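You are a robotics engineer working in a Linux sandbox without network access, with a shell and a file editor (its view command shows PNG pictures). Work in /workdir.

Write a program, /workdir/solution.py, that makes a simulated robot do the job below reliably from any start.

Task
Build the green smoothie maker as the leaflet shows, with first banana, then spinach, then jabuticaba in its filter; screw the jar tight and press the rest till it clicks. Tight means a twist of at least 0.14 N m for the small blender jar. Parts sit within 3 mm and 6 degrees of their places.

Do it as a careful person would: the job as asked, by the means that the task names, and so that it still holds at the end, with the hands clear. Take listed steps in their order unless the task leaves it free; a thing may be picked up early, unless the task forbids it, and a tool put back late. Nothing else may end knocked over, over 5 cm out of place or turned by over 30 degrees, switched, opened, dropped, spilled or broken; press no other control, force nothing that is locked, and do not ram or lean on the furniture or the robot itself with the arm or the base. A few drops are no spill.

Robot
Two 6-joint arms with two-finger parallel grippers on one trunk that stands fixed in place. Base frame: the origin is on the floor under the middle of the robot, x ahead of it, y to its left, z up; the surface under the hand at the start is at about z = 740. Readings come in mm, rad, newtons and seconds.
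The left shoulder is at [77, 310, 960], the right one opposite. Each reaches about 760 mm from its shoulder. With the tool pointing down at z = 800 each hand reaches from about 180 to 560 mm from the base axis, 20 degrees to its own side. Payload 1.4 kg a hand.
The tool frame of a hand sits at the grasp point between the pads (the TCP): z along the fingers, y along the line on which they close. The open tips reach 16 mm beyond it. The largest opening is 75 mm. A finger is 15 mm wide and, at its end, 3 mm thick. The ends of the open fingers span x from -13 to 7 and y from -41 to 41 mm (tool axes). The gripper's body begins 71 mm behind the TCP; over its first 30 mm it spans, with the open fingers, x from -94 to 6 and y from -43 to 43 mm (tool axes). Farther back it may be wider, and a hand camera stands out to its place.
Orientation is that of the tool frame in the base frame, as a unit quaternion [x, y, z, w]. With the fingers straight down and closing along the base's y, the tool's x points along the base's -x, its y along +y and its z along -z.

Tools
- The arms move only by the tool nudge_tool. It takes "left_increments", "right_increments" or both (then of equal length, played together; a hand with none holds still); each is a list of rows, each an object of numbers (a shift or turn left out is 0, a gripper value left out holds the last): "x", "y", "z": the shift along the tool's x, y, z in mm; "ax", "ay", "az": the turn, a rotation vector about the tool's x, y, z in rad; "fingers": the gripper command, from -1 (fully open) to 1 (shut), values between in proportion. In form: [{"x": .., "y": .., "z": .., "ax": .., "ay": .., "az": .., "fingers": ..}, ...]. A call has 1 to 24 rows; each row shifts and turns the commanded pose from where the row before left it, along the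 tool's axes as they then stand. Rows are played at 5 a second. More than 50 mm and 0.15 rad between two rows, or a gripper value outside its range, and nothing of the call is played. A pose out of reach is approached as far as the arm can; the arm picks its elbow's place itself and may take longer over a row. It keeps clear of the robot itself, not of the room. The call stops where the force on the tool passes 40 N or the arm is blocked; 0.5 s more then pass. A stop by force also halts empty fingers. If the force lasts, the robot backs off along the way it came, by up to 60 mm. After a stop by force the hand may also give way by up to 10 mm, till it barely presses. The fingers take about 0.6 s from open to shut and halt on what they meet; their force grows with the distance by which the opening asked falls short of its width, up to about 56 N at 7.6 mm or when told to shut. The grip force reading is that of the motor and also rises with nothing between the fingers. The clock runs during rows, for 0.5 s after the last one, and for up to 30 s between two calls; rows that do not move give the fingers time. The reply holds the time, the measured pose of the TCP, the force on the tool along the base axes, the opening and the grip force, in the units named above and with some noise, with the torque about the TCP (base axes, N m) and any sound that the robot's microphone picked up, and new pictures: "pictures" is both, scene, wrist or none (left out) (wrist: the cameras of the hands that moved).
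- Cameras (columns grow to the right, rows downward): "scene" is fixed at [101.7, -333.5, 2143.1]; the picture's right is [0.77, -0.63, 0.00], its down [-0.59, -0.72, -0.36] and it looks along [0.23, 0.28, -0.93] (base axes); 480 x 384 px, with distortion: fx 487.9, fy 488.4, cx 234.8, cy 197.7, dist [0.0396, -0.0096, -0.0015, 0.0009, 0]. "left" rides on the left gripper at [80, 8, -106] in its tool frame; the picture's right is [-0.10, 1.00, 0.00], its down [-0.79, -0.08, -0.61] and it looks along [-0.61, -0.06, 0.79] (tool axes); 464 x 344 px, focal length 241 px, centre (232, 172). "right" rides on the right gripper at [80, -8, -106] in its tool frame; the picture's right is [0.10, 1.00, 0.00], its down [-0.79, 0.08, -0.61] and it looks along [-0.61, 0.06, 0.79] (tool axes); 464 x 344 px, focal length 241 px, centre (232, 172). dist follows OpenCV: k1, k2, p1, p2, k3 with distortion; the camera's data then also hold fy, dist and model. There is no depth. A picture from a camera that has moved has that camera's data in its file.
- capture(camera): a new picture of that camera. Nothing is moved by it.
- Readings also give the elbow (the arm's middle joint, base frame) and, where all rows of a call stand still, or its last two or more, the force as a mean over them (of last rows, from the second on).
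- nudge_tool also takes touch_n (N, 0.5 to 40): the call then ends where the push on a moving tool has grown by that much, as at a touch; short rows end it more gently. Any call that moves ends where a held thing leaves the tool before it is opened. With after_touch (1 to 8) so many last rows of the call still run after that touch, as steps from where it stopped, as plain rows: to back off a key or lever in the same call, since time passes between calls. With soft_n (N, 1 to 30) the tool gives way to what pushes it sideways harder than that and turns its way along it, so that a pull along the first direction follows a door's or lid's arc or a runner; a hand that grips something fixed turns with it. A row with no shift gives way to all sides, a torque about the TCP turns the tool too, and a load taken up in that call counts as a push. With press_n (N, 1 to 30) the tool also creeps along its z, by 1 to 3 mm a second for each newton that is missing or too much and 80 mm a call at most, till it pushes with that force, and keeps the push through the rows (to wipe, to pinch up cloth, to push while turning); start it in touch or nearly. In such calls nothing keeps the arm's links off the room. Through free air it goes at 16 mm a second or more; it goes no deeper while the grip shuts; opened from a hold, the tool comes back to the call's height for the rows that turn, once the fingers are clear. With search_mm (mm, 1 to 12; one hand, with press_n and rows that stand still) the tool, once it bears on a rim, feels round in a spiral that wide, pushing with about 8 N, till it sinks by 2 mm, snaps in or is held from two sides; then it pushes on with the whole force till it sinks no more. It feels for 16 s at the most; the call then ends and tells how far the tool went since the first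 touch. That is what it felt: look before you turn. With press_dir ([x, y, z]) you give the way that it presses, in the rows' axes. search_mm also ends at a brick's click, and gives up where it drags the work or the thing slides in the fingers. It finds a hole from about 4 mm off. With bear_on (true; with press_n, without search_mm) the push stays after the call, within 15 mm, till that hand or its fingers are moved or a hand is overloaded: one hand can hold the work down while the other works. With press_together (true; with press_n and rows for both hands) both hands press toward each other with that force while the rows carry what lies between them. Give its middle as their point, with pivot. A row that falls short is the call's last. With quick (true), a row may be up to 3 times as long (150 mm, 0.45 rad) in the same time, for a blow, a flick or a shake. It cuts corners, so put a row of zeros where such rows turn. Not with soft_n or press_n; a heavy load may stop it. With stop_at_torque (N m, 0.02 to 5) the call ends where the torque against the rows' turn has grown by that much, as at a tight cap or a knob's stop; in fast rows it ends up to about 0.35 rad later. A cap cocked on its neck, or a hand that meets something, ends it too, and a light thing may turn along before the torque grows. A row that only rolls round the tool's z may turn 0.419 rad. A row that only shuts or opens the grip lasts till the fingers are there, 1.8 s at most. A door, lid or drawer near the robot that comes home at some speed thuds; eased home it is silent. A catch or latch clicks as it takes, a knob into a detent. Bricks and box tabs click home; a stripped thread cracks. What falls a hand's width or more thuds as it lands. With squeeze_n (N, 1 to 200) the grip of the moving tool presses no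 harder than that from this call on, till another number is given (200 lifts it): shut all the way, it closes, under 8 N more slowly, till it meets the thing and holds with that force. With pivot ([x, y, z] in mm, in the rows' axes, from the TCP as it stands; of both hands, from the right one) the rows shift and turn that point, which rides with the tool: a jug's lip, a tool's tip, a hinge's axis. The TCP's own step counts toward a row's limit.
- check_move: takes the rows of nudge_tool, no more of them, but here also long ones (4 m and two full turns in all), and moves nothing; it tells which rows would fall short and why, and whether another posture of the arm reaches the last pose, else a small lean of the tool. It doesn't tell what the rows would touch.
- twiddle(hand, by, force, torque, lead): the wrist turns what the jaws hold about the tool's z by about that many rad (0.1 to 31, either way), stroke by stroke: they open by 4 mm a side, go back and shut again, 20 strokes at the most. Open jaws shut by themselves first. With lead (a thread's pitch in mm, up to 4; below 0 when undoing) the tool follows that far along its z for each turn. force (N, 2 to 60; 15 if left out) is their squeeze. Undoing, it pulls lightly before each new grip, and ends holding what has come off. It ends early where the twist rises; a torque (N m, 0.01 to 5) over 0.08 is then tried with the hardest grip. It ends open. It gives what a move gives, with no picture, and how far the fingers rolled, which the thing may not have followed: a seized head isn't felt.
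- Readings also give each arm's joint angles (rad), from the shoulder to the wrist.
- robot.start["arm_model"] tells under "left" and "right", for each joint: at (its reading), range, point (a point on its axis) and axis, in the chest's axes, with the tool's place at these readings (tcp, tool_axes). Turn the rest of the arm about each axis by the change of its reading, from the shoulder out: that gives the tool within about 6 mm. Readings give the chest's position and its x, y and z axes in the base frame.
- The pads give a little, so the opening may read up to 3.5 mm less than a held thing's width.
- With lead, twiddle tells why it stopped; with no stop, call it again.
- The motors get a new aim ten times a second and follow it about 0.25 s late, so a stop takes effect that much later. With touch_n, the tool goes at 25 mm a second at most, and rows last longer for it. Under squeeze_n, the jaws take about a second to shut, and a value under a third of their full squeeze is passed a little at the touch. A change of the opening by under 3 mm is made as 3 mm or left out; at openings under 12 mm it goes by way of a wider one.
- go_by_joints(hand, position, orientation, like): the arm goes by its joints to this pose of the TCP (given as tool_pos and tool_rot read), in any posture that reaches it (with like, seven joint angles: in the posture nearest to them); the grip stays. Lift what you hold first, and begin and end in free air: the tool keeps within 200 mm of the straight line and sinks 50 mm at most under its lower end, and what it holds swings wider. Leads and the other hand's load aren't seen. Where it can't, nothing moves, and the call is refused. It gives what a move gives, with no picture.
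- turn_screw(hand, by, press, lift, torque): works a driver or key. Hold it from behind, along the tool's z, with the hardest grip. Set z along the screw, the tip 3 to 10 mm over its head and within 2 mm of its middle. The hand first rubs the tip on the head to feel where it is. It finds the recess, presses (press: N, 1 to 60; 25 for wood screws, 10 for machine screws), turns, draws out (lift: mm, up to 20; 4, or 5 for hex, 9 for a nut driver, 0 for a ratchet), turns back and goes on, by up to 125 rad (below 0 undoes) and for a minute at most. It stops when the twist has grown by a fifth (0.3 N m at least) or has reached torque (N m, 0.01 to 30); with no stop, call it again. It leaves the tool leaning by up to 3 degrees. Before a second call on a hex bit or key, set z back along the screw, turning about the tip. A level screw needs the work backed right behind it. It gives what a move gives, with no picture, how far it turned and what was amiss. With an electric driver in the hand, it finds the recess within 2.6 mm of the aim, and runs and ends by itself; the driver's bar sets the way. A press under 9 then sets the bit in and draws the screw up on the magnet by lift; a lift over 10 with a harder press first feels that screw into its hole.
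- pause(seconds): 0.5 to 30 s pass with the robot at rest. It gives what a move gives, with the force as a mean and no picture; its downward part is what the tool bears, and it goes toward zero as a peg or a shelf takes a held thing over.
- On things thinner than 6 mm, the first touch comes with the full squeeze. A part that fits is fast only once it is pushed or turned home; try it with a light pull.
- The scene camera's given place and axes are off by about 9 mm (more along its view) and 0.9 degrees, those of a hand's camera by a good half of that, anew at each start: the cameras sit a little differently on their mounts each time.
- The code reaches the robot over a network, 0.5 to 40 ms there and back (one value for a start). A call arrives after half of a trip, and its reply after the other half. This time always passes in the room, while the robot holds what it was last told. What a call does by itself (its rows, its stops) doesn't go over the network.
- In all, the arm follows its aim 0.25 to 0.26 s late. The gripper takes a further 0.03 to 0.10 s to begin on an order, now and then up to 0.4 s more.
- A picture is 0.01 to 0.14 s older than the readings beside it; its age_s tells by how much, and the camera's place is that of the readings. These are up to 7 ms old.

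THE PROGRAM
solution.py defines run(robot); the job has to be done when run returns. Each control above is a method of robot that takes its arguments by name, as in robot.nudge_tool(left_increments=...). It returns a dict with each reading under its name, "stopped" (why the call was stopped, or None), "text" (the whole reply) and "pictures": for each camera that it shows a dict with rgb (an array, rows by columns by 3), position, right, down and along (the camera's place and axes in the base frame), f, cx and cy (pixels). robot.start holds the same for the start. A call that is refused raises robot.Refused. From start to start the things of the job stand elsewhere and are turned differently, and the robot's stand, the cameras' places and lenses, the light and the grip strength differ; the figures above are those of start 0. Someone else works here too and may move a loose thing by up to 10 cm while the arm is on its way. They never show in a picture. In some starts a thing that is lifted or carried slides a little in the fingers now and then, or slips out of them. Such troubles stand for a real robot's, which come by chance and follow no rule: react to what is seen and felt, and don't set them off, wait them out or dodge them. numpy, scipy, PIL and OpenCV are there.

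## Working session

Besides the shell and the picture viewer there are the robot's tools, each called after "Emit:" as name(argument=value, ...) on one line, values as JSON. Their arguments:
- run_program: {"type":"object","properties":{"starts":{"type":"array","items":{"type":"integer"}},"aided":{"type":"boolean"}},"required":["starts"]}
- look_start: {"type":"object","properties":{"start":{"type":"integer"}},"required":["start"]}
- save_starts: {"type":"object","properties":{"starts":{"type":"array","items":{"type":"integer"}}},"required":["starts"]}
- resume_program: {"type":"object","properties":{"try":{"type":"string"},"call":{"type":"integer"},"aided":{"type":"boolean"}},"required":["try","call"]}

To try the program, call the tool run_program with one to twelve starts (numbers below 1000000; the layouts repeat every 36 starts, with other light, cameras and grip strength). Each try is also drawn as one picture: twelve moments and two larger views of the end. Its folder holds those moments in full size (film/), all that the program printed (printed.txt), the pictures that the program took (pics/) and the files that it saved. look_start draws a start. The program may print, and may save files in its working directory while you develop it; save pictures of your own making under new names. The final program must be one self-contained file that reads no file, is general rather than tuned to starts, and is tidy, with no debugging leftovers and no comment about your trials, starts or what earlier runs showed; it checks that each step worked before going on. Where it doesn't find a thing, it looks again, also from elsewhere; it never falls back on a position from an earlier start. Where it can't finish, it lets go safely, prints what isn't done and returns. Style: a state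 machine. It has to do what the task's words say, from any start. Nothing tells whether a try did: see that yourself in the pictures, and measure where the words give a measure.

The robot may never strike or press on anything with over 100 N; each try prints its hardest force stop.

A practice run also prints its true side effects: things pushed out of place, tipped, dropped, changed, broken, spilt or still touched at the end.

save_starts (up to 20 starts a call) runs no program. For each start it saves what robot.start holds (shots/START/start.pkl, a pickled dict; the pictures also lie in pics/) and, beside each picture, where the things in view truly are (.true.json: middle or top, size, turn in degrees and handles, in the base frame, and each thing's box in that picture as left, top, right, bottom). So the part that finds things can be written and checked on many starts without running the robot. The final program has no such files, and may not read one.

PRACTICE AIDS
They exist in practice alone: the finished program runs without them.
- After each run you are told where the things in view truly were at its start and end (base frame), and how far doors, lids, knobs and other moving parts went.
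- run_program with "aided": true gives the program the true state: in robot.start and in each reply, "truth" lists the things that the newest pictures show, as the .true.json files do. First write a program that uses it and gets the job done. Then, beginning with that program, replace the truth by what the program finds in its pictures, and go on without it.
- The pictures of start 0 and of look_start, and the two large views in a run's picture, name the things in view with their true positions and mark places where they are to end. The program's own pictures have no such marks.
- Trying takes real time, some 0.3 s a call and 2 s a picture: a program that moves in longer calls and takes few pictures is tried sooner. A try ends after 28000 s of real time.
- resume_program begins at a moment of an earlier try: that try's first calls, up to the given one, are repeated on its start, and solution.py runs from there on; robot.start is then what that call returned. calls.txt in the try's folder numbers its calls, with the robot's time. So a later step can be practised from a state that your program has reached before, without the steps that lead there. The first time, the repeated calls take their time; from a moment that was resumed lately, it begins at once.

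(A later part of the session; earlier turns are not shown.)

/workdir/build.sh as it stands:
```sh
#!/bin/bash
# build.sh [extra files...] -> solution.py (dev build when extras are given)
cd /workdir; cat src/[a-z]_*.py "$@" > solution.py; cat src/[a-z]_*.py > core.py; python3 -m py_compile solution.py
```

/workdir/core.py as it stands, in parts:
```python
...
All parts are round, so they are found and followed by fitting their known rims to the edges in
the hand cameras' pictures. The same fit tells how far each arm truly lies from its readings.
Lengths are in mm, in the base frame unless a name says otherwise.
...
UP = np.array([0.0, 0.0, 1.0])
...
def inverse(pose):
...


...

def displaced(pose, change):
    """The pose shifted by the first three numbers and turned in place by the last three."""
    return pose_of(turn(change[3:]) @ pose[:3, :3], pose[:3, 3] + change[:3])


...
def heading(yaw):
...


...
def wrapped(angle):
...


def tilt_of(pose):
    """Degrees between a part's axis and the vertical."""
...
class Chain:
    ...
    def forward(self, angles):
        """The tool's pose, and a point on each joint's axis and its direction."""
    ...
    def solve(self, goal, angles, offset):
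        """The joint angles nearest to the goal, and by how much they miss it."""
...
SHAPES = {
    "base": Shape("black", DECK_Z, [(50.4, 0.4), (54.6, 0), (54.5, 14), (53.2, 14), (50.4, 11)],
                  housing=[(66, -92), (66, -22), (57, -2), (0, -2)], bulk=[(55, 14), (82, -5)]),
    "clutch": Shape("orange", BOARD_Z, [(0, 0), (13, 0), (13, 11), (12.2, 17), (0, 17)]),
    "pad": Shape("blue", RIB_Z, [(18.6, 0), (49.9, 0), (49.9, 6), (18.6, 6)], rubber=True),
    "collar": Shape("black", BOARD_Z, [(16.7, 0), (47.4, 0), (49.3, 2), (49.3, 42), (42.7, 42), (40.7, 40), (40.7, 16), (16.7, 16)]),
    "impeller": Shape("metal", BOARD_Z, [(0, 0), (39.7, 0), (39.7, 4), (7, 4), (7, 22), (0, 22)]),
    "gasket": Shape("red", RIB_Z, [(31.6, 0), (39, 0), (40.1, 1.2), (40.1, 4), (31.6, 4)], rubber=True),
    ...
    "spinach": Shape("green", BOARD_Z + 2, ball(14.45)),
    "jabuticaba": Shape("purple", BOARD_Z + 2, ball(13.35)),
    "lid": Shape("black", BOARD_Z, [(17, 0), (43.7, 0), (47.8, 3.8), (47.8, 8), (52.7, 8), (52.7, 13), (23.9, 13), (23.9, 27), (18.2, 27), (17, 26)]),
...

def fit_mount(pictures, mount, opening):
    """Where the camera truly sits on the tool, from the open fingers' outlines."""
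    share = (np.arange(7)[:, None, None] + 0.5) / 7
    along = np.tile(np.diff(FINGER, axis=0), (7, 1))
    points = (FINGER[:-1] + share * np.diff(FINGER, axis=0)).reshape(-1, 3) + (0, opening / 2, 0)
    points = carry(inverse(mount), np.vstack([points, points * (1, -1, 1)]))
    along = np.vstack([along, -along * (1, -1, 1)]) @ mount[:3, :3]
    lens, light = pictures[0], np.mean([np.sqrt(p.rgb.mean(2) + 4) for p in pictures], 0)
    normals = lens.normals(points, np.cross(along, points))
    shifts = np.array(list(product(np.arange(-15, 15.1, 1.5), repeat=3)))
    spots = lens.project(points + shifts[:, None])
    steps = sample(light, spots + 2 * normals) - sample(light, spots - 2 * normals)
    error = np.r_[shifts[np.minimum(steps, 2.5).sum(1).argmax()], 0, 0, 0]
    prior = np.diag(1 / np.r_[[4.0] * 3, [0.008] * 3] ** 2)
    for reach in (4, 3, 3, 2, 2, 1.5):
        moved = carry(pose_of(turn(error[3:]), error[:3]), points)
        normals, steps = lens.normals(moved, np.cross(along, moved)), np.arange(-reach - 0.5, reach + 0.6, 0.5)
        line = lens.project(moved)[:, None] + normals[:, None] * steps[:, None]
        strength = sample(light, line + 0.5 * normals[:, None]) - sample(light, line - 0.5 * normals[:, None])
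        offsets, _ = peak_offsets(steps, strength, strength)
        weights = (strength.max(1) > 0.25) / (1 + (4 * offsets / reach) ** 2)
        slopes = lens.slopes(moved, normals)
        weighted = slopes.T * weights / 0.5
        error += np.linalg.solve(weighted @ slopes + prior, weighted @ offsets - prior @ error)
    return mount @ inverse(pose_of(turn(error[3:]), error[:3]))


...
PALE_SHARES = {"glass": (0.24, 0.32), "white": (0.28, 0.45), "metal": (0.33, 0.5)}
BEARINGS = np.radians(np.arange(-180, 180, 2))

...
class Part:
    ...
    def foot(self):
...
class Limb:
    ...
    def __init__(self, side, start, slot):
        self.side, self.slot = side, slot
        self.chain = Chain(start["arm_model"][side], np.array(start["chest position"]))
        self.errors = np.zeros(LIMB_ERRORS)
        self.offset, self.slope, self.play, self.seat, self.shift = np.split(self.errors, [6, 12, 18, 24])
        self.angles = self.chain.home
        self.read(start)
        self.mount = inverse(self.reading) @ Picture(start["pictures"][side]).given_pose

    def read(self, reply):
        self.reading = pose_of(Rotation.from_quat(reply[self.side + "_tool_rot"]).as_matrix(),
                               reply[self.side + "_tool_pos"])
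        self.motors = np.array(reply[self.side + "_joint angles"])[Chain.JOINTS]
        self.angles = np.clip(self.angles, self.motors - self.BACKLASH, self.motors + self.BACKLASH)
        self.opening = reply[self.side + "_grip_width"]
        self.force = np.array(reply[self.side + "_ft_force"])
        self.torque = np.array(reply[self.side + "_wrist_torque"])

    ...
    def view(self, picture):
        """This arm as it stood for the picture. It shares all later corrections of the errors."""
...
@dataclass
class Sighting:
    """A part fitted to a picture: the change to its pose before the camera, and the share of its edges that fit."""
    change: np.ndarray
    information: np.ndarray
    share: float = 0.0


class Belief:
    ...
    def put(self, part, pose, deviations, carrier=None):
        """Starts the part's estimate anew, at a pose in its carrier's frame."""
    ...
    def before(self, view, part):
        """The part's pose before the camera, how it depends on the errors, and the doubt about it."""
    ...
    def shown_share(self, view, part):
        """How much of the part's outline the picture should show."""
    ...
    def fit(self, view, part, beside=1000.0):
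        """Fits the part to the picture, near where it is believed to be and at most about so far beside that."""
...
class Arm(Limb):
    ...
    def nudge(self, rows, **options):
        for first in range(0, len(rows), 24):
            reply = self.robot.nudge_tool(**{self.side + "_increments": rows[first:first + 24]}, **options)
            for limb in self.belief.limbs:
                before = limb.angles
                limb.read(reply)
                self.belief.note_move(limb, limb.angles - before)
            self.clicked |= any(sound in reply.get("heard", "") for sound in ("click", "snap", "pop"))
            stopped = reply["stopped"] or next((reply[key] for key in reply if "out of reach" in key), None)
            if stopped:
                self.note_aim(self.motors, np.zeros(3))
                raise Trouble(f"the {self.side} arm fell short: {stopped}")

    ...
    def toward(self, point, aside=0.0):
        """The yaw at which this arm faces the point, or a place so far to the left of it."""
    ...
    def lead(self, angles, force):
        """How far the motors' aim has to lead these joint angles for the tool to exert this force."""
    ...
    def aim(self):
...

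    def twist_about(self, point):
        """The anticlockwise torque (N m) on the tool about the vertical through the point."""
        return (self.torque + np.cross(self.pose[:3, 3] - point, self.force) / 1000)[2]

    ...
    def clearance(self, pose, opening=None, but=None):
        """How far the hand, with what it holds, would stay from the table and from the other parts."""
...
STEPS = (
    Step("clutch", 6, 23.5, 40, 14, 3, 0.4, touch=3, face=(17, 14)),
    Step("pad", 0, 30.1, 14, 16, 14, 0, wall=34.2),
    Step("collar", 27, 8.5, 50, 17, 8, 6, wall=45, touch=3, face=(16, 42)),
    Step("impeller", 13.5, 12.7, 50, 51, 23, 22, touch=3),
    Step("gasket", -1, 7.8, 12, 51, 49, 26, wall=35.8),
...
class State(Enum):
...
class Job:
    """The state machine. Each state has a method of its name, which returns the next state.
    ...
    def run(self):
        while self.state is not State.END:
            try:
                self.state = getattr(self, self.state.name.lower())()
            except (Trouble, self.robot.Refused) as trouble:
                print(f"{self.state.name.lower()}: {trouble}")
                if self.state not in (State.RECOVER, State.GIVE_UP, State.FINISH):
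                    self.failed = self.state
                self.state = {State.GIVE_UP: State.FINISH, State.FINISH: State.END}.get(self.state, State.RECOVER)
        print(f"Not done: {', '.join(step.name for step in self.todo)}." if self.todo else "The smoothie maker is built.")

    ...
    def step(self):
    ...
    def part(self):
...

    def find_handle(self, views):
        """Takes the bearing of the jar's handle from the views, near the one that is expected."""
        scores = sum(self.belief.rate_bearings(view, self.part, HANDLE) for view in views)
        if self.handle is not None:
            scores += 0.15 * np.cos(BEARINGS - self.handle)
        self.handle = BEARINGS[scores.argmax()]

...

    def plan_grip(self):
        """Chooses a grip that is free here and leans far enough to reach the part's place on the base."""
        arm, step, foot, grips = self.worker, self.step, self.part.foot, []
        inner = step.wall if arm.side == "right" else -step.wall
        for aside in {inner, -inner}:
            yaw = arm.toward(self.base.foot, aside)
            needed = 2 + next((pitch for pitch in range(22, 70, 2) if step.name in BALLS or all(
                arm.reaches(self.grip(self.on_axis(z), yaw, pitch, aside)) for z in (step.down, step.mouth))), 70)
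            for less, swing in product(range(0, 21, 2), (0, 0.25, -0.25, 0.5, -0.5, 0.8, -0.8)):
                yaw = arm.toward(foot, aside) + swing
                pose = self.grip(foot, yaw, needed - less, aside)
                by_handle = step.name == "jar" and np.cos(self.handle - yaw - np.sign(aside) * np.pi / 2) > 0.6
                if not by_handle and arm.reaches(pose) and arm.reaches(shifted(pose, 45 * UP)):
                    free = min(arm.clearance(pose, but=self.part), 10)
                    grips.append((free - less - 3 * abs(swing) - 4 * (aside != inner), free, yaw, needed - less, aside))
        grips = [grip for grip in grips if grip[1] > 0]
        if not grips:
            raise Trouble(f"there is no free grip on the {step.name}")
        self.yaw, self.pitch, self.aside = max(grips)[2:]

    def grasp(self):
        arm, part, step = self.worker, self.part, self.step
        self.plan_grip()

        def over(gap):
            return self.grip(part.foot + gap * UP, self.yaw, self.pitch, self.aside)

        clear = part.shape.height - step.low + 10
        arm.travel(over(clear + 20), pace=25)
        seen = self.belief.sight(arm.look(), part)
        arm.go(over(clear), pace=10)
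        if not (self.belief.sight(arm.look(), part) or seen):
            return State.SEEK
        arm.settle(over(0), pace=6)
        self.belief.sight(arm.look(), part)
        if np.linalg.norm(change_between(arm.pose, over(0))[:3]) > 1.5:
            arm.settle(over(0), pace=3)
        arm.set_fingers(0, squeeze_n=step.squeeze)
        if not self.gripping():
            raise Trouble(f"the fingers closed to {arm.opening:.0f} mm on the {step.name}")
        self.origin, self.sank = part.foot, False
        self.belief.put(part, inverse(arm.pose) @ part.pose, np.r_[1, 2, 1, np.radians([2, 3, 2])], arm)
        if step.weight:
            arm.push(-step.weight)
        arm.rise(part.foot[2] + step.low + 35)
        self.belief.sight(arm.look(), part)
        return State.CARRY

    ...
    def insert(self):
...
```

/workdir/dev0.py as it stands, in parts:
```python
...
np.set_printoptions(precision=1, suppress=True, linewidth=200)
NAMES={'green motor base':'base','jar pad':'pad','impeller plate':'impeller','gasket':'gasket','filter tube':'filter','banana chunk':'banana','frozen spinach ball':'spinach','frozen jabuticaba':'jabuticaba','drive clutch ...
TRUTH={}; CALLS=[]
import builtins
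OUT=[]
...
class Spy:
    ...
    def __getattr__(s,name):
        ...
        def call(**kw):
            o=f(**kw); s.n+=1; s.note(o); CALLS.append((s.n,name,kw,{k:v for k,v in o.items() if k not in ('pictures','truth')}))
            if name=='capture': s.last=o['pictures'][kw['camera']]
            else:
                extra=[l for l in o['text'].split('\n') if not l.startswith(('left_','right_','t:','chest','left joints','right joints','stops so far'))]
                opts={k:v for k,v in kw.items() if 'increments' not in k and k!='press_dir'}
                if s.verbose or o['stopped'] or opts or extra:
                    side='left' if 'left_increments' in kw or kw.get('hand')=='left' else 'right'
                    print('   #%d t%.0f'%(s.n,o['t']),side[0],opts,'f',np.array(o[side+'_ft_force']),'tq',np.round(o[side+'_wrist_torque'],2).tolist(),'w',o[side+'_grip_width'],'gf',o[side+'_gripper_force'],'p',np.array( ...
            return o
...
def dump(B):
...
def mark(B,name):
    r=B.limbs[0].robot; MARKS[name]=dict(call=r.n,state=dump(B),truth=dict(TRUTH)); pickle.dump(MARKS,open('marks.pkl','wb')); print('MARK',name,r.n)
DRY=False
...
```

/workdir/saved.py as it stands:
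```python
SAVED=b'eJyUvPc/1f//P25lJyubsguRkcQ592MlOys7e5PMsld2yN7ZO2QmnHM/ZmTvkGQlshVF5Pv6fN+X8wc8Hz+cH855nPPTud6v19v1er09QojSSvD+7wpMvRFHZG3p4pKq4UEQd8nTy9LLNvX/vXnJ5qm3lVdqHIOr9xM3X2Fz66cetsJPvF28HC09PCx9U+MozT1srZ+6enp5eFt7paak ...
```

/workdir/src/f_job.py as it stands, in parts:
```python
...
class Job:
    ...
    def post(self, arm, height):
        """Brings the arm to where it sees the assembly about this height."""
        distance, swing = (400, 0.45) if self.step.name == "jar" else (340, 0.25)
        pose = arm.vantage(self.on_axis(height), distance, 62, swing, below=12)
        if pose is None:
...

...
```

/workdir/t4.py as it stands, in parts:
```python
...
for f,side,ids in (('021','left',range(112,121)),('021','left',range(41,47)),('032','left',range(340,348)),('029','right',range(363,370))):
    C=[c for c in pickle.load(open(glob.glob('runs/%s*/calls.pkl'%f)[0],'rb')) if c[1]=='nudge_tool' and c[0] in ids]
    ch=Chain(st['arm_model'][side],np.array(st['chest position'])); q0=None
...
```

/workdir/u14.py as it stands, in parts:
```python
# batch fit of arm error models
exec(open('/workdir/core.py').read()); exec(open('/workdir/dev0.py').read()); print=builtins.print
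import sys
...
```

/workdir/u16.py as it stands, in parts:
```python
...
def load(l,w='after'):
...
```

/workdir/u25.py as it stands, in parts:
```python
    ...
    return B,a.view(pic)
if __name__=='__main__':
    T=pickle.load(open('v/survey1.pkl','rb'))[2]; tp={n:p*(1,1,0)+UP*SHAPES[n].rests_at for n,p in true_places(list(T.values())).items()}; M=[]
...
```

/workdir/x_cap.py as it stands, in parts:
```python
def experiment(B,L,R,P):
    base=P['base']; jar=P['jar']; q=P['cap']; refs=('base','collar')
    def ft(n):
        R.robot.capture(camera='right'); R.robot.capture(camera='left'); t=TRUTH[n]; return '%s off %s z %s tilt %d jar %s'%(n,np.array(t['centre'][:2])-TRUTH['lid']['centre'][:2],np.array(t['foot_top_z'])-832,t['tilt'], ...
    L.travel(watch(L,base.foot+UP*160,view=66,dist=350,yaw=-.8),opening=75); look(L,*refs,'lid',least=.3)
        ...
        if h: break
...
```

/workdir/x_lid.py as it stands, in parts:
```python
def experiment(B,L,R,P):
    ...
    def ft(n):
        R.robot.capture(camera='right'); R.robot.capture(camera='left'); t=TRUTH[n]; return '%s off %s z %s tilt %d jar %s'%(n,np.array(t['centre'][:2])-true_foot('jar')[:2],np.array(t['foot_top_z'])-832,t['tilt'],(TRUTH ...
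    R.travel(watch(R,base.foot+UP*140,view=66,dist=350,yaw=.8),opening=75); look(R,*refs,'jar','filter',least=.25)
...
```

```bash
cd /workdir && cat > dev1.py <<'E'


# ================================================================ development harness
import pickle, base64, zlib, time, io, traceback
np.set_printoptions(precision=1, suppress=True, linewidth=200)
NAMES={'green motor base':'base','jar pad':'pad','impeller plate':'impeller','gasket':'gasket','filter tube':'filter','banana chunk':'banana','frozen spinach ball':'spinach','frozen jabuticaba':'jabuticaba','drive clutch':'clutch','jar collar':'collar','small blender jar':'jar','black jar lid':'lid','filler cap':'cap'}
TRUTH={}; CALLS=[]; OUT=[]; LOOKS=[]; MARKS={}; DEV={}
def print(*a,**k):
    OUT.append(' '.join(str(x) for x in a).replace('  ',' ').replace('[ ','['))
def note(s):
    OUT[-1]+=' '+s.replace('  ',' ').replace('[ ','[')
def true_foot(n):
    t=TRUTH[n]; p=np.array(t['centre'],float)-UP*(SHAPES[n].height/2 if n!='base' else -39); a=np.radians(t['yaw'])
    if n=='base': p+=4*heading(a+np.pi/2)
    if n=='jar': p-=19*heading(a)
    return p
class Spy:
    def __init__(s,robot):
        s.r=robot; s.start=robot.start; s.Refused=robot.Refused; s.n=0; s.t=0; s.note(robot.start)
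    def note(s,o):
        s.t=o['t']
        for t in o.get('truth') or []:
            if t['name'] in NAMES:
                n=NAMES[t['name']]; old=true_foot(n) if n in TRUTH else None; TRUTH[n]=dict(t,call=s.n); job=DEV.get('job')
                if old is not None and job and not isinstance(job.parts[n].carrier,Limb) and job.parts[n].carrier is None and np.linalg.norm(true_foot(n)-old)>5:
                    print('!! TRUTH moved',n,old,'->',true_foot(n),'tilt',t['tilt'],'yaw',t['yaw'])
    def __getattr__(s,name):
        f=getattr(s.r,name)
        def call(**kw):
            o=f(**kw); s.n+=1; s.note(o); CALLS.append((s.n,name,kw,{k:v for k,v in o.items() if k not in ('pictures','truth','text')}))
            if name=='capture': s.last=o['pictures'][kw['camera']]
            else:
                extra=[l for l in o['text'].split('\n') if l.strip() and not l.startswith(('left_','right_','t:','chest','left joints','right joints','stops so far','taken'))]
                opts={k:v for k,v in kw.items() if 'increments' not in k}
                if o['stopped'] or opts or extra:
                    side='left' if 'left_increments' in kw else 'right'
                    print('   #%d t%.0f'%(s.n,o['t']),side[0],opts or '','f',np.array(o[side+'_ft_force']),'w',o[side+'_grip_width'],'gf',o[side+'_gripper_force'],'|',' '.join(extra)[:300])
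            return o
        return call
class Packer(pickle.Pickler):
    def persistent_id(s,o):
        if isinstance(o,Spy): return ('robot',)
        if isinstance(o,State): return ('state',o.name)
        if isinstance(o,Step): return ('step',o.name)
        if isinstance(o,Shape): return ('shape',next(n for n,v in SHAPES.items() if v is o))
        if isinstance(o,type) and globals().get(o.__name__) is o and o.__name__ in ('Job','Arm','Belief','Part','Chain'): return ('class',o.__name__)
    def reducer_override(s,o):
        if type(o).__name__ in ('Job','Arm','Belief','Part','Chain'): return (object.__new__,(type(o),),{k:v for k,v in o.__dict__.items() if k!='picture'})
        return NotImplemented
def pack(job):
    f=io.BytesIO(); Packer(f).dump(job); return zlib.compress(f.getvalue())
def unpack(data,robot=None):
    u=pickle.Unpickler(io.BytesIO(zlib.decompress(data)))
    class U(pickle.Unpickler):
        def persistent_load(s,p): return {'robot':lambda:robot,'state':lambda:State[p[1]],'step':lambda:next(x for x in STEPS if x.name==p[1]),'shape':lambda:SHAPES[p[1]],'class':lambda:globals()[p[1]]}[p[0]]()
    job=U(io.BytesIO(zlib.decompress(data))).load()
    for a in job.arms: a.offset,a.slope,a.play,a.seat,a.shift=np.split(a.errors,[6,12,18,24])
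    return job
def wrap(cls,name):
    def deco(g):
        f=getattr(cls,name); setattr(cls,name,lambda *a,**k: g(f,*a,**k))
    return deco
def tell(job,n):
    p=job.parts[n]; t=TRUTH.get(n)
    if not p.found: return
    rel=p.carrier is not None and np.linalg.norm((p.foot-job.base.foot)[:2])<40
    s='   %s est %s tilt %.1f'%(n,p.foot-job.base.foot*rel,tilt_of(p.pose))
    if t and 'base' in TRUTH:
        tf=true_foot(n)-true_foot('base')*rel; s+=' | err %s true tilt %d yaw %d%s'%(p.foot-job.base.foot*rel-tf,t['tilt'],t['yaw'],'' if t['call']>=job.robot.n-1 else ' (old)')
    print(s)
def instrument():
    @wrap(Arm,'look')
    def _(f,arm):
        v=f(arm); r=arm.robot; print('  look%d #%d %s:'%(len(LOOKS),r.n,arm.side[0]))
        LOOKS.append(dict(call=r.n,side=arm.side,pic=r.last,job=pack(DEV['job']),truth=dict(TRUTH))); return v
    @wrap(Belief,'fit')
    def _(f,B,view,part,**k):
        s=f(B,view,part,**k); DEV.setdefault('fits',[]).append(s); return s
    @wrap(Belief,'sight')
    def _(f,B,view,part,leeway=3.):
        DEV['fits']=[]; before=inverse(view.camera)@part.pose if part.found else None; ok=f(B,view,part,leeway); F=DEV['fits']
        if F:
            d=np.linalg.norm((inverse(view.camera)@part.pose)[:3,3]-before[:3,3])
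            note('%s%s %.2f%s%s'%('' if ok else '-',part.name[:4],F[0].share,'/%.2f'%F[1].share if len(F)>1 and F[1].share>F[0].share+.05 else '','(%.0f)'%d if d>1.5 else ''))
        return ok
    @wrap(Belief,'search')
    def _(f,B,views,part,h):
        ok=f(B,views,part,h)
        if ok or len(views)>1 or part.found:
            e=part.foot-true_foot(part.name) if ok and part.name in TRUTH else None
            print('   search',part.name,len(views),ok,'%.2f'%getattr(B,'rating',0),*(('err',e,'WRONG' if np.linalg.norm(e[:2])>35 else '') if e is not None else ()))
        return ok
    @wrap(Job,'watch')
    def _(f,job,**k):
        ok=f(job,**k); tell(job,job.step.name); return ok
    @wrap(Job,'plan_grip')
    def _(f,job):
        f(job); print('   grip swing %.2f pitch %d aside %.0f'%(job.yaw-job.worker.toward(job.part.foot,job.aside),job.pitch,job.aside)); tell(job,job.step.name)
    @wrap(Job,'find_handle')
    def _(f,job,views):
        h=job.handle; f(job,views); print('   handle',None if h is None else round(np.degrees(wrapped(h))),'->',round(np.degrees(job.handle)),'true',TRUTH.get('jar',{}).get('yaw'),'base',TRUTH.get('base',{}).get('yaw'))
    @wrap(Arm,'twist_about')
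    def _(f,arm,p):
        t=f(arm,p); note('tw%.2f'%t); return t
    @wrap(Job,'stroke')
    def _(f,job,angle,till_tight=False):
        t=f(job,angle,till_tight); j,c=TRUTH.get('jar'),TRUTH.get('collar')
        print('   stroke %.0f pitch %d screwed %.0f handle %.0f'%(np.degrees(angle),job.pitch,np.degrees(job.screwed),np.degrees(wrapped(job.handle))),t,*(('before: jar',j['yaw'],'tilt',j['tilt'],j['foot_top_z'][0]-832,'coll',c['yaw'],c['foot_top_z'][0]-832) if j and c else ())); return t
    def state(f,job):
        r=job.robot; name='%s %s'%(job.state.name,job.todo[0].name if job.todo else '')
        print('== %s #%d t%.0f try%d'%(name,r.n,r.t,job.tries)); MARKS[r.n,name]=dict(call=r.n,job=pack(job),truth=dict(TRUTH))
        if name.strip()==globals().get('STOP_AT') or r.t>globals().get('STOP_T',1e9): return State.END
        s=f(job)
        if job.state is State.SURVEY:
            print('   '+' '.join('%s %s'%(n[:4],(p.foot-true_foot(n)).round().astype(int) if p.found and n in TRUTH else p.foot.round() if p.found else 'MISSING') for n,p in job.parts.items()))
        if job.state is State.GRASP and s is State.CARRY: print('   in hand',job.part.local[:3,3],'axis',job.part.local[:3,2]*57.3); tell(job,job.step.name)
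        return s
    for st in State:
        if st is not State.END: wrap(Job,st.name.lower())(state)
def run(robot):
    r=Spy(robot); t0=time.perf_counter(); instrument()
    if 'SAVED' in globals():
        m=pickle.loads(base64.b64decode(SAVED)); TRUTH.update({**m['truth'],**TRUTH}); r.n=m['call']; job=unpack(m['job'],r)
        for a in job.arms: a.read(r.start)
    else: job=Job(r)
    DEV['job']=job
    try:
        if 'experiment' in globals(): experiment(job)
        else: job.run()
    except Exception: print(traceback.format_exc())
    finally:
        print('END t%.0f calls %d looks %d real %.0f cpu %.0f'%(r.t,r.n,len(LOOKS),time.perf_counter()-t0,time.process_time()))
        if 'base' in TRUTH:
            for n,t in TRUTH.items(): print('  final',n,true_foot(n)-true_foot('base')*(n!='base'),'tilt',t['tilt'],'yaw',t['yaw'],'@',t['call'])
        if not globals().get('DRY'):
            pickle.dump(LOOKS,open('looks.pkl','wb')); pickle.dump(CALLS,open('calls.pkl','wb')); pickle.dump(MARKS,open('marks.pkl','wb')); open('log.txt','w').write('\n'.join(OUT)+'\n')
E
cat > mk.py <<'E'
# mk.py RUNGLOB CALL [exp.py...] : build solution.py that resumes from the (last) mark at that call
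import sys,pickle,glob,base64,subprocess
run=glob.glob('runs/%s*'%sys.argv[1])[0]; M=pickle.load(open(run+'/marks.pkl','rb')); k=[k for k in M if k[0]==int(sys.argv[2])][-1]
open('saved.py','w').write('SAVED=%r\n'%base64.b64encode(pickle.dumps(M[k])))
subprocess.run(['./build.sh','dev1.py','saved.py']+sys.argv[3:]); print(run,k)
E
cat > mock.py <<'E'
# mock.py start... [-v] : dry-runs the state machine on an ideal robot with ideal sight
import sys,pickle,json,numpy as np,os,time
from scipy.spatial.transform import Rotation
def trial(n,verbose,move=None):
    G={'__name__':'builtins'}; exec(compile(''.join(open(f).read() for f in ['/workdir/core.py','/workdir/dev1.py']),'sol','exec'),G); G['DRY']=True
    class Mock:
        Refused=type('Refused',(Exception,),{})
        def __init__(s):
            s.start=st=pickle.load(open('/workdir/shots/%d/start.pkl'%n,'rb')); s.t=0; s.near=(999,''); s.gap={}
            st['truth']=json.load(open('/workdir/shots/%d/pics/000_scene.true.json'%n))['things']
            for t in st['truth']:
                if move and t['name']=='green motor base': t['centre'][0]+=move[0]; t['centre'][1]+=move[1]
            s.ch={k:G['Chain'](st['arm_model'][k],np.array(st['chest position'])) for k in G['SIDES']}; s.q={k:c.home.copy() for k,c in s.ch.items()}; s.w={k:75. for k in s.q}
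            s.aim={k:s.ch[k].forward(s.q[k])[0] for k in s.q}
        def reply(s):
            o={'t':s.t,'stopped':None,'text':'','pictures':s.start['pictures']}; job=G['DEV']['job']
            for a in job.arms:
                k=a.side; q=s.q[k]-a.lead(s.q[k],s.eff.get(k,np.zeros(3)))
                T=s.ch[k].forward(q)[0]; o.update({k+'_tool_pos':T[:3,3].round(1),k+'_tool_rot':Rotation.from_matrix(T[:3,:3]).as_quat(),k+'_joint angles':np.insert(q,2,0),k+'_grip_width':s.w[k],k+'_gripper_force':0,k+'_ft_force':[0,0,0],k+'_wrist_torque':[0,0,.5*(job.screwed>5.5)]})
            return o
        eff={}
        def nudge_tool(s,**kw):
            job=G['DEV']['job']; fr=sys._getframe(3); fn=fr.f_code.co_name
            for a in job.arms:
                k=a.side
                for r in kw.get(k+'_increments',[]):
                    d=np.array([r.get(a,0) for a in('x','y','z','ax','ay','az')]); assert np.linalg.norm(d[:3])<=50 and np.linalg.norm(d[3:])<=.15,d
                    s.aim[k]=s.aim[k]@G['displaced'](np.eye(4),d); s.q[k],miss=s.ch[k].solve(s.aim[k],s.q[k],0); s.t+=.2
                    if 'fingers' in r: s.w[k]=max((1-r['fingers'])*37.5,job.step.width if 'squeeze_n' in kw else 0)
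                    key='%s %s'%(job.state.name,job.todo[0].name if job.todo else '')
                    if fn=='go' and fr.f_back.f_code.co_name=='travel' and job.base.found and not a.effort.any():
                        c=a.clearance(s.aim[k]); s.gap[key]=min(s.gap.get(key,999),c)
                    dd=np.linalg.norm(s.aim['left'][:3,3]-s.aim['right'][:3,3])
                    if fn=='go' and dd<s.near[0]: s.near=(dd,key)
                if fn=='push' and k+'_increments' in kw: s.eff={**s.eff,k:fr.f_locals['force']}
            s.t+=.5; o=s.reply()
            if fn=='press': o['heard']='snap'
            return o
        def capture(s,camera):
            o=s.reply(); o['pictures']={camera:dict(s.start['pictures'][camera],rgb=np.full((344,464,3),120,np.uint8))}; return o
    G['Arm'].STICTION=np.zeros(6); G['Limb'].BACKLASH=np.zeros(6)
    G['fit_mount']=lambda p,m,o:m
    G['Belief'].fit=lambda B,v,p,**k:G['Sighting'](np.zeros(6),np.zeros((6,6)),B.shown_share(v,p))
    G['Belief'].sight=lambda B,v,p,leeway=3:p.found and B.shown_share(v,p)>.2 and B.fit(v,p).share>0
    def search(B,views,p,h):
        if not views: return False
        old=p.local; B.put(p,G['pose_of'](position=G['true_foot'](p.name)*(1,1,0)+G['UP']*p.shape.rests_at),G['spread'](1))
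        if max(B.shown_share(v,p) for v in views)>.6: return True
        p.local=old; return False
    G['Belief'].search=search
    def rate(B,v,p,rods):
        job=G['DEV']['job']; a=np.radians(G['TRUTH']['base']['yaw']-90) if p.name=='base' else np.radians(G['TRUTH']['jar']['yaw']+30*(p.carrier is not None))-job.screwed
        return np.cos(G['BEARINGS']-a)*9
    G['Belief'].rate_bearings=rate
    r=Mock(); t0=time.time(); G['run'](r); O=G['OUT']
    if verbose: print('\n'.join(l[:170] for l in O if not l.startswith('  final')))
    else:
        print(n,G['true_foot']('base')[:2].round(),' '.join(l.split()[4]+('/'+l.split()[2] if abs(float(l.split()[2]))>.01 else '') for l in O if l.startswith('   grip')),'|',[l for l in O if l.startswith('END')][0][4:-15],'arms %.0f %s'%r.near,{k:round(v) for k,v in r.gap.items() if v<4})
        for l in O:
            if not l.startswith((' ','==','END','The smoothie')): print('      ',l[:1500])
if __name__=='__main__':
    mv=[tuple(map(float,a[1:].split(','))) for a in sys.argv if a.startswith('m') and ',' in a]
    for a in sys.argv[1:]:
        if a.isdigit(): trial(int(a),'-v' in sys.argv,mv[0] if mv else None)
E
./build.sh dev1.py; time python3 mock.py 1 -v | head -150
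```

```text
== SURVEY clutch #0 t0 try0
 look0 #3 l:
 look1 #6 r:
 look2 #8 l:
  search pad 1 True 0.00 err [0. 0. 0.] 
  search gasket 1 True 0.00 err [0. 0. 0.] 
  search clutch 1 True 0.00 err [0. 0. 0.5] 
  search collar 1 True 0.00 err [0. 0. 0.] 
  search lid 1 True 0.00 err [0. 0. 0.5] 
 look3 #11 l: pad 1.00 gask 1.00 coll 0.93 lid 1.00
  search base 1 True 0.00 err [0. 0. 0.] 
 look4 #14 l: base 1.00 lid 0.80
 look5 #17 l: pad 0.93 gask 1.00 base 1.00 coll 0.94 lid 1.00
 look6 #19 r: base 0.87
  search jabuticaba 1 True 0.00 err [0. 0. 0.4] 
  search spinach 1 True 0.00 err [0. 0. 0.5] 
  search banana 1 True 0.00 err [0. 0. 0.] 
 look7 #22 r:
 look8 #25 r: gask 1.00 base 0.88 lid 0.91
 look9 #28 r: base 0.63
  search filter 8 True 0.00 err [0. 0. 0.5] 
  search jar 8 True 0.00 err [0. 0. 0.] 
  search cap 8 True 0.00 err [0. 0. 0.] 
  search impeller 8 True 0.00 err [0. 0. 0.] 
  base [0 0 0] clut [0 0 0] pad [0 0 0] coll [0 0 0] impe [0 0 0] gask [0 0 0] jar [0 0 0] filt [0 0 0] bana [0 0 0] spin [0 0 0] jabu [0 0 0] lid [0 0 0] cap [0 0 0]
== LOCATE clutch #28 t28 try0
 look10 #31 r: base 1.00
 look11 #34 l: pad 1.00 gask 0.84 clut 1.00 coll 0.93 impe 0.86
== GRASP clutch #34 t35 try0
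  grip swing 0.00 pitch 24 aside -0
  clutch est [344. 227. 748.] tilt 0.0 | err [0. 0. 0.5] true tilt 0 yaw -91 (old)
 look12 #37 l: clut 1.00
 look13 #39 l: clut 1.00
 look14 #41 l: clut 1.00
  #42 t43 l {'squeeze_n': 40} f [0 0 0] w 23.5 gf 0 | 
 look15 #45 l: clut 0.56
  in hand [6.4 0.1 22. ] axis [-23.3 -0. -52.3]
  clutch est [344. 227. 783.] tilt 0.0 | err [0. -0. 35.5] true tilt 0 yaw -91 (old)
== CARRY clutch #45 t46 try0
 look16 #46 r: base 1.00
 look17 #50 r: base 0.96 clut 0.35
 look18 #51 l: base 0.89 clut 0.56
  clutch est [0.1 0. 39. ] tilt 0.0 | err [205. -172.1 123.5] true tilt 0 yaw -91 (old)
== INSERT clutch #52 t56 try0
 look19 #53 r: base 0.90 clut 0.32
 look20 #54 l: base 0.87 clut 0.56
  clutch est [-0. -0.1 14. ] tilt 0.0 | err [204.9 -172.2  98.5] true tilt 0 yaw -91 (old)
 look21 #57 r: base 0.88 clut 0.33
 look22 #58 l: base 0.86 clut 0.56
  clutch est [-0.8 0.4 1.6] tilt 0.2 | err [204.1 -171.8  86.1] true tilt 0 yaw -91 (old)
== RELEASE clutch #59 t64 try0
== CHECK clutch #62 t69 try0
 look23 #63 r: base 0.94 clut 0.93
 look24 #64 l: base 0.94 clut 1.00
  clutch est [0. 0. 0.4] tilt 0.0 | err [204.9 -172.2  84.9] true tilt 0 yaw -91 (old)
== ADVANCE clutch #64 t69 try0
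== LOCATE pad #64 t69 try0
 look25 #65 r: base 0.94
 look26 #68 l: pad 1.00 gask 1.00 coll 0.79 lid 1.00
== GRASP pad #68 t73 try0
  grip swing 0.00 pitch 24 aside -34
  pad est [462. 385. 755.] tilt 0.0 | err [0. 0. 0.] true tilt 0 yaw -91 (old)
 look27 #71 l: pad 0.98
 look28 #73 l: pad 0.92
 look29 #75 l: pad 0.87
  #76 t81 l {'squeeze_n': 14} f [0 0 0] w 30.1 gf 0 | 
 look30 #79 l: pad 0.79
  in hand [4. 34.3 16.6] axis [-23.3 -0. -52.3]
  pad est [462. 385. 789.9] tilt 0.0 | err [0.  0. 34.9] true tilt 0 yaw -91 (old)
== CARRY pad #79 t83 try0
 look31 #80 r: base 1.00
 look32 #84 r: base 0.78 pad 0.52
 look33 #85 l: base 0.68 pad 0.79
  pad est [0.  0. 42.4] tilt 0.0 | err [86.9 -330.1 119.4] true tilt 0 yaw -91 (old)
== INSERT pad #86 t92 try0
 look34 #87 r: base 0.64 pad 0.47
 look35 #88 l: base 0.56 pad 0.79
  pad est [0. 0. 16.] tilt 0.0 | err [86.9 -330.1  93. ] true tilt 0 yaw -91 (old)
 look36 #90 r: base 0.65 pad 0.47
 look37 #91 l: base 0.57 pad 0.77
  pad est [0. -0.1 13. ] tilt 0.0 | err [86.9 -330.2  90. ] true tilt 0 yaw -91 (old)
== RELEASE pad #91 t94 try0
== CHECK pad #93 t97 try0
 look38 #94 r: base 0.75 pad 0.39
 look39 #95 l: base 0.75 pad 0.56
  pad est [0. 0. 0.] tilt 0.0 | err [86.9 -330.2  77. ] true tilt 0 yaw -91 (old)
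== ADVANCE pad #95 t97 try0
== LOCATE collar #95 t97 try0
 look40 #96 r: base 0.75
 look41 #99 l: coll 1.00 lid 1.00
== GRASP collar #99 t102 try0
  grip swing 0.00 pitch 26 aside -45
  collar est [570. 384. 748.] tilt 0.0 | err [0. 0. 0.] true tilt 0 yaw -91 (old)
 look42 #102 l: coll 0.91
 look43 #104 l: coll 0.95
 look44 #106 l: coll 0.94
  #107 t109 l {'squeeze_n': 50} f [0 0 0] w 8.5 gf 0 | 
 look45 #109 l: coll 0.84
  in hand [16.1 45. 40.9] axis [-25.1 -0. -51.5]
  collar est [570. 384. 782.9] tilt 0.0 | err [0.  0. 34.9] true tilt 0 yaw -91 (old)
== CARRY collar #109 t111 try0
 look46 #110 r: base 0.81
 look47 #113 r: base 0.69 pad 0.37 coll 0.80
 look48 #114 l: base 0.35 coll 0.84
  collar est [0. -0. 42.4] tilt 0.0 | err [-21.1 -329.2 126.4] true tilt 0 yaw -91 (old)
== INSERT collar #115 t119 try0
 look49 #116 r: base 0.65 coll 0.75
 look50 #117 l: base 0.53 coll 0.84
  collar est [-0.1 -0. 17. ] tilt 0.0 | err [-21.2 -329.2 101. ] true tilt 0 yaw -91 (old)
 look51 #120 r: base 0.65 coll 0.56
 look52 #121 l: base 0.58 coll 0.71
  collar est [-0.8 0.5 6.5] tilt 0.2 | err [-21.9 -328.7  90.5] true tilt 0 yaw -91 (old)
== RELEASE collar #121 t123 try0
== TAMP collar #125 t129 try0
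 look53 #127 r: base 0.65 coll 0.80
 look54 #128 l: base 0.34 coll 0.86
  collar est [0. 0. 6.] tilt 0.0 | err [-21.1 -329.2  90. ] true tilt 0 yaw -91 (old)
== CHECK collar #136 t147 try0
 look55 #137 r: base 0.65 coll 0.81
 look56 #138 l: base 0.32 coll 0.86
  collar est [0. 0. 6.] tilt 0.0 | err [-21.1 -329.2  90. ] true tilt 0 yaw -91 (old)
== ADVANCE collar #138 t147 try0
== LOCATE impeller #138 t147 try0
 look57 #139 r: base 0.65 coll 0.81
 look58 #142 l: gask 1.00 lid 0.80 impe 1.00
== GRASP impeller #142 t152 try0
  grip swing 0.00 pitch 28 aside -0
  impeller est [353. 362. 748.] tilt 0.0 | err [0. 0. 0.] true tilt 0 yaw -91 (old)
 look59 #145 l: impe 1.00
 look60 #147 l: impe 1.00
 look61 #149 l: impe 0.94
  #150 t160 l {'squeeze_n': 50} f [0 0 0] w 12.7 gf 0 | 
 look62 #153 l: impe 0.69
  in hand [10.8 0. 28.4] axis [-26.9 -0. -50.6]
  impeller est [353. 362. 783.] tilt 0.0 | err [0. 0. 35.] true tilt 0 yaw -91 (old)
== CARRY impeller #153 t163 try0
 look63 #154 r: base 0.65 coll 0.85
 look64 #158 r: base 0.65 coll 0.76 impe 0.62
 look65 #159 l: base 0.26 coll 0.68 impe 0.69
  impeller est [-0. -0. 73.] tilt 0.0 | err [195.9 -307.2 157. ] true tilt 0 yaw -91 (old)
== INSERT impeller #160 t173 try0
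 look66 #161 r: base 0.65 coll 0.73 impe 0.59
 look67 #162 l: base 0.42 coll 0.67 impe 0.69
  impeller est [-0. -0. 51.] tilt 0.0 | err [195.9 -307.2 135. ] true tilt 0 yaw -91 (old)
 look68 #165 r: base 0.65 coll 0.69
 look69 #166 l: base 0.58 coll 0.67 impe 0.28
  impeller est [-0.8 0.4 21.4] tilt 0.2 | err [195.1 -306.7 105.4] true tilt 0 yaw -91 (old)
== RELEASE impeller #166 t179 try0
== CHECK impeller #170 t185 try0
 look70 #171 r: base 0.65 coll 0.74 impe 0.52
real	0m23.671s
user	0m23.390s
sys	0m0.336s
```

```bash
cd /workdir && (OMP_NUM_THREADS=1 python3 mock.py $(seq 0 17) > v/m1.txt 2>&1 &  OMP_NUM_THREADS=1 python3 mock.py $(seq 18 35) > v/m2.txt 2>&1; wait); cat v/m1.txt v/m2.txt | cut -c1-260
```

```text
0 [553.   2.]  | t735 calls 571 looks 208 arms 130 CARRY collar {}
1 [549.  55.]  | t736 calls 570 looks 208 arms 130 CARRY collar {}
2 [547.  70.]  | t735 calls 567 looks 208 arms 128 CARRY collar {}
3 [535.  17.]  | t728 calls 568 looks 208 arms 130 CARRY collar {}
4 [549.  12.]  | t731 calls 568 looks 208  arms 126 CARRY collar {}
5 [520. -11.]  | t763 calls 593 looks 212  arms 130 CARRY collar {}
6 [552. -23.]  | t733 calls 570 looks 208  arms 126 CARRY collar {}
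7 [576.  63.]  | t745 calls 573 looks 208  arms 124 CARRY collar {}
8 [536.  26.]  | t728 calls 567 looks 208  arms 127 CARRY collar {}
9 [575.  -8.]  | t741 calls 570 looks 208  arms 129 CARRY collar {}
10 [564.  -4.]  | t773 calls 593 looks 212  arms 125 CARRY collar {}
11 [538. -22.]  | t761 calls 593 looks 212  arms 130 CARRY collar {}
12 [541.  27.]  | t734 calls 571 looks 208  arms 130 CARRY collar {}
13 [540. -23.]  | t729 calls 570 looks 208  arms 127 CARRY collar {}
14 [572.  11.]  | t741 calls 570 looks 208  arms 125 CARRY collar {}
15 [533.  41.]  | t730 calls 569 looks 208  arms 128 CARRY collar {}
16 [539. -20.]  | t768 calls 594 looks 212  arms 130 CARRY collar {}
17 [545.  51.]  | t746 calls 570 looks 208  arms 130 CARRY collar {}
18 [552.  59.]  | t753 calls 581 looks 209 arms 126 CARRY collar {}
19 [524.  40.]  | t767 calls 592 looks 212 arms 130 CARRY collar {}
20 [580.  33.]  | t742 calls 570 looks 208 arms 129 CARRY collar {}
21 [527.  17.]  | t764 calls 592 looks 212 arms 130 CARRY collar {}
22 [569.  63.]  | t782 calls 594 looks 212  arms 130 CARRY collar {}
23 [544.  44.]  | t731 calls 567 looks 208  arms 130 CARRY collar {}
24 [517. -10.]  | t761 calls 592 looks 212  arms 130 CARRY collar {}
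25 [529.  25.]  | t766 calls 592 looks 212  arms 130 CARRY collar {}
26 [538.  -3.]  | t769 calls 594 looks 212  arms 130 CARRY collar {}
27 [573.  27.]  | t741 calls 573 looks 208  arms 130 CARRY collar {}
28 [562.  23.]  | t774 calls 592 looks 212  arms 130 CARRY collar {}
29 [559.  -5.]  | t777 calls 593 looks 212  arms 129 CARRY collar {}
30 [586.  42.]  | t783 calls 597 looks 212  arms 130 CARRY collar {}
31 [584.  12.]  | t744 calls 574 looks 208  arms 124 CARRY collar {}
32 [562.  32.]  | t734 calls 569 looks 208  arms 125 CARRY collar {}
33 [532. -23.]  | t731 calls 573 looks 208  arms 130 CARRY collar {}
34 [536.  50.]  | t729 calls 568 looks 208  arms 130 CARRY collar {}
35 [553.  29.]  | t735 calls 569 looks 208  arms 130 CARRY collar {}
```

```bash
cd /workdir && python3 - <<'E'
s=open('src/f_job.py').read()
s=s.replace('''else (340, 0.25)''','''else (340 + 0.6 * self.step.wall, 0.25)''')
open('src/f_job.py','w').write(s)
E
./build.sh dev1.py
```

```text
(no output)
```

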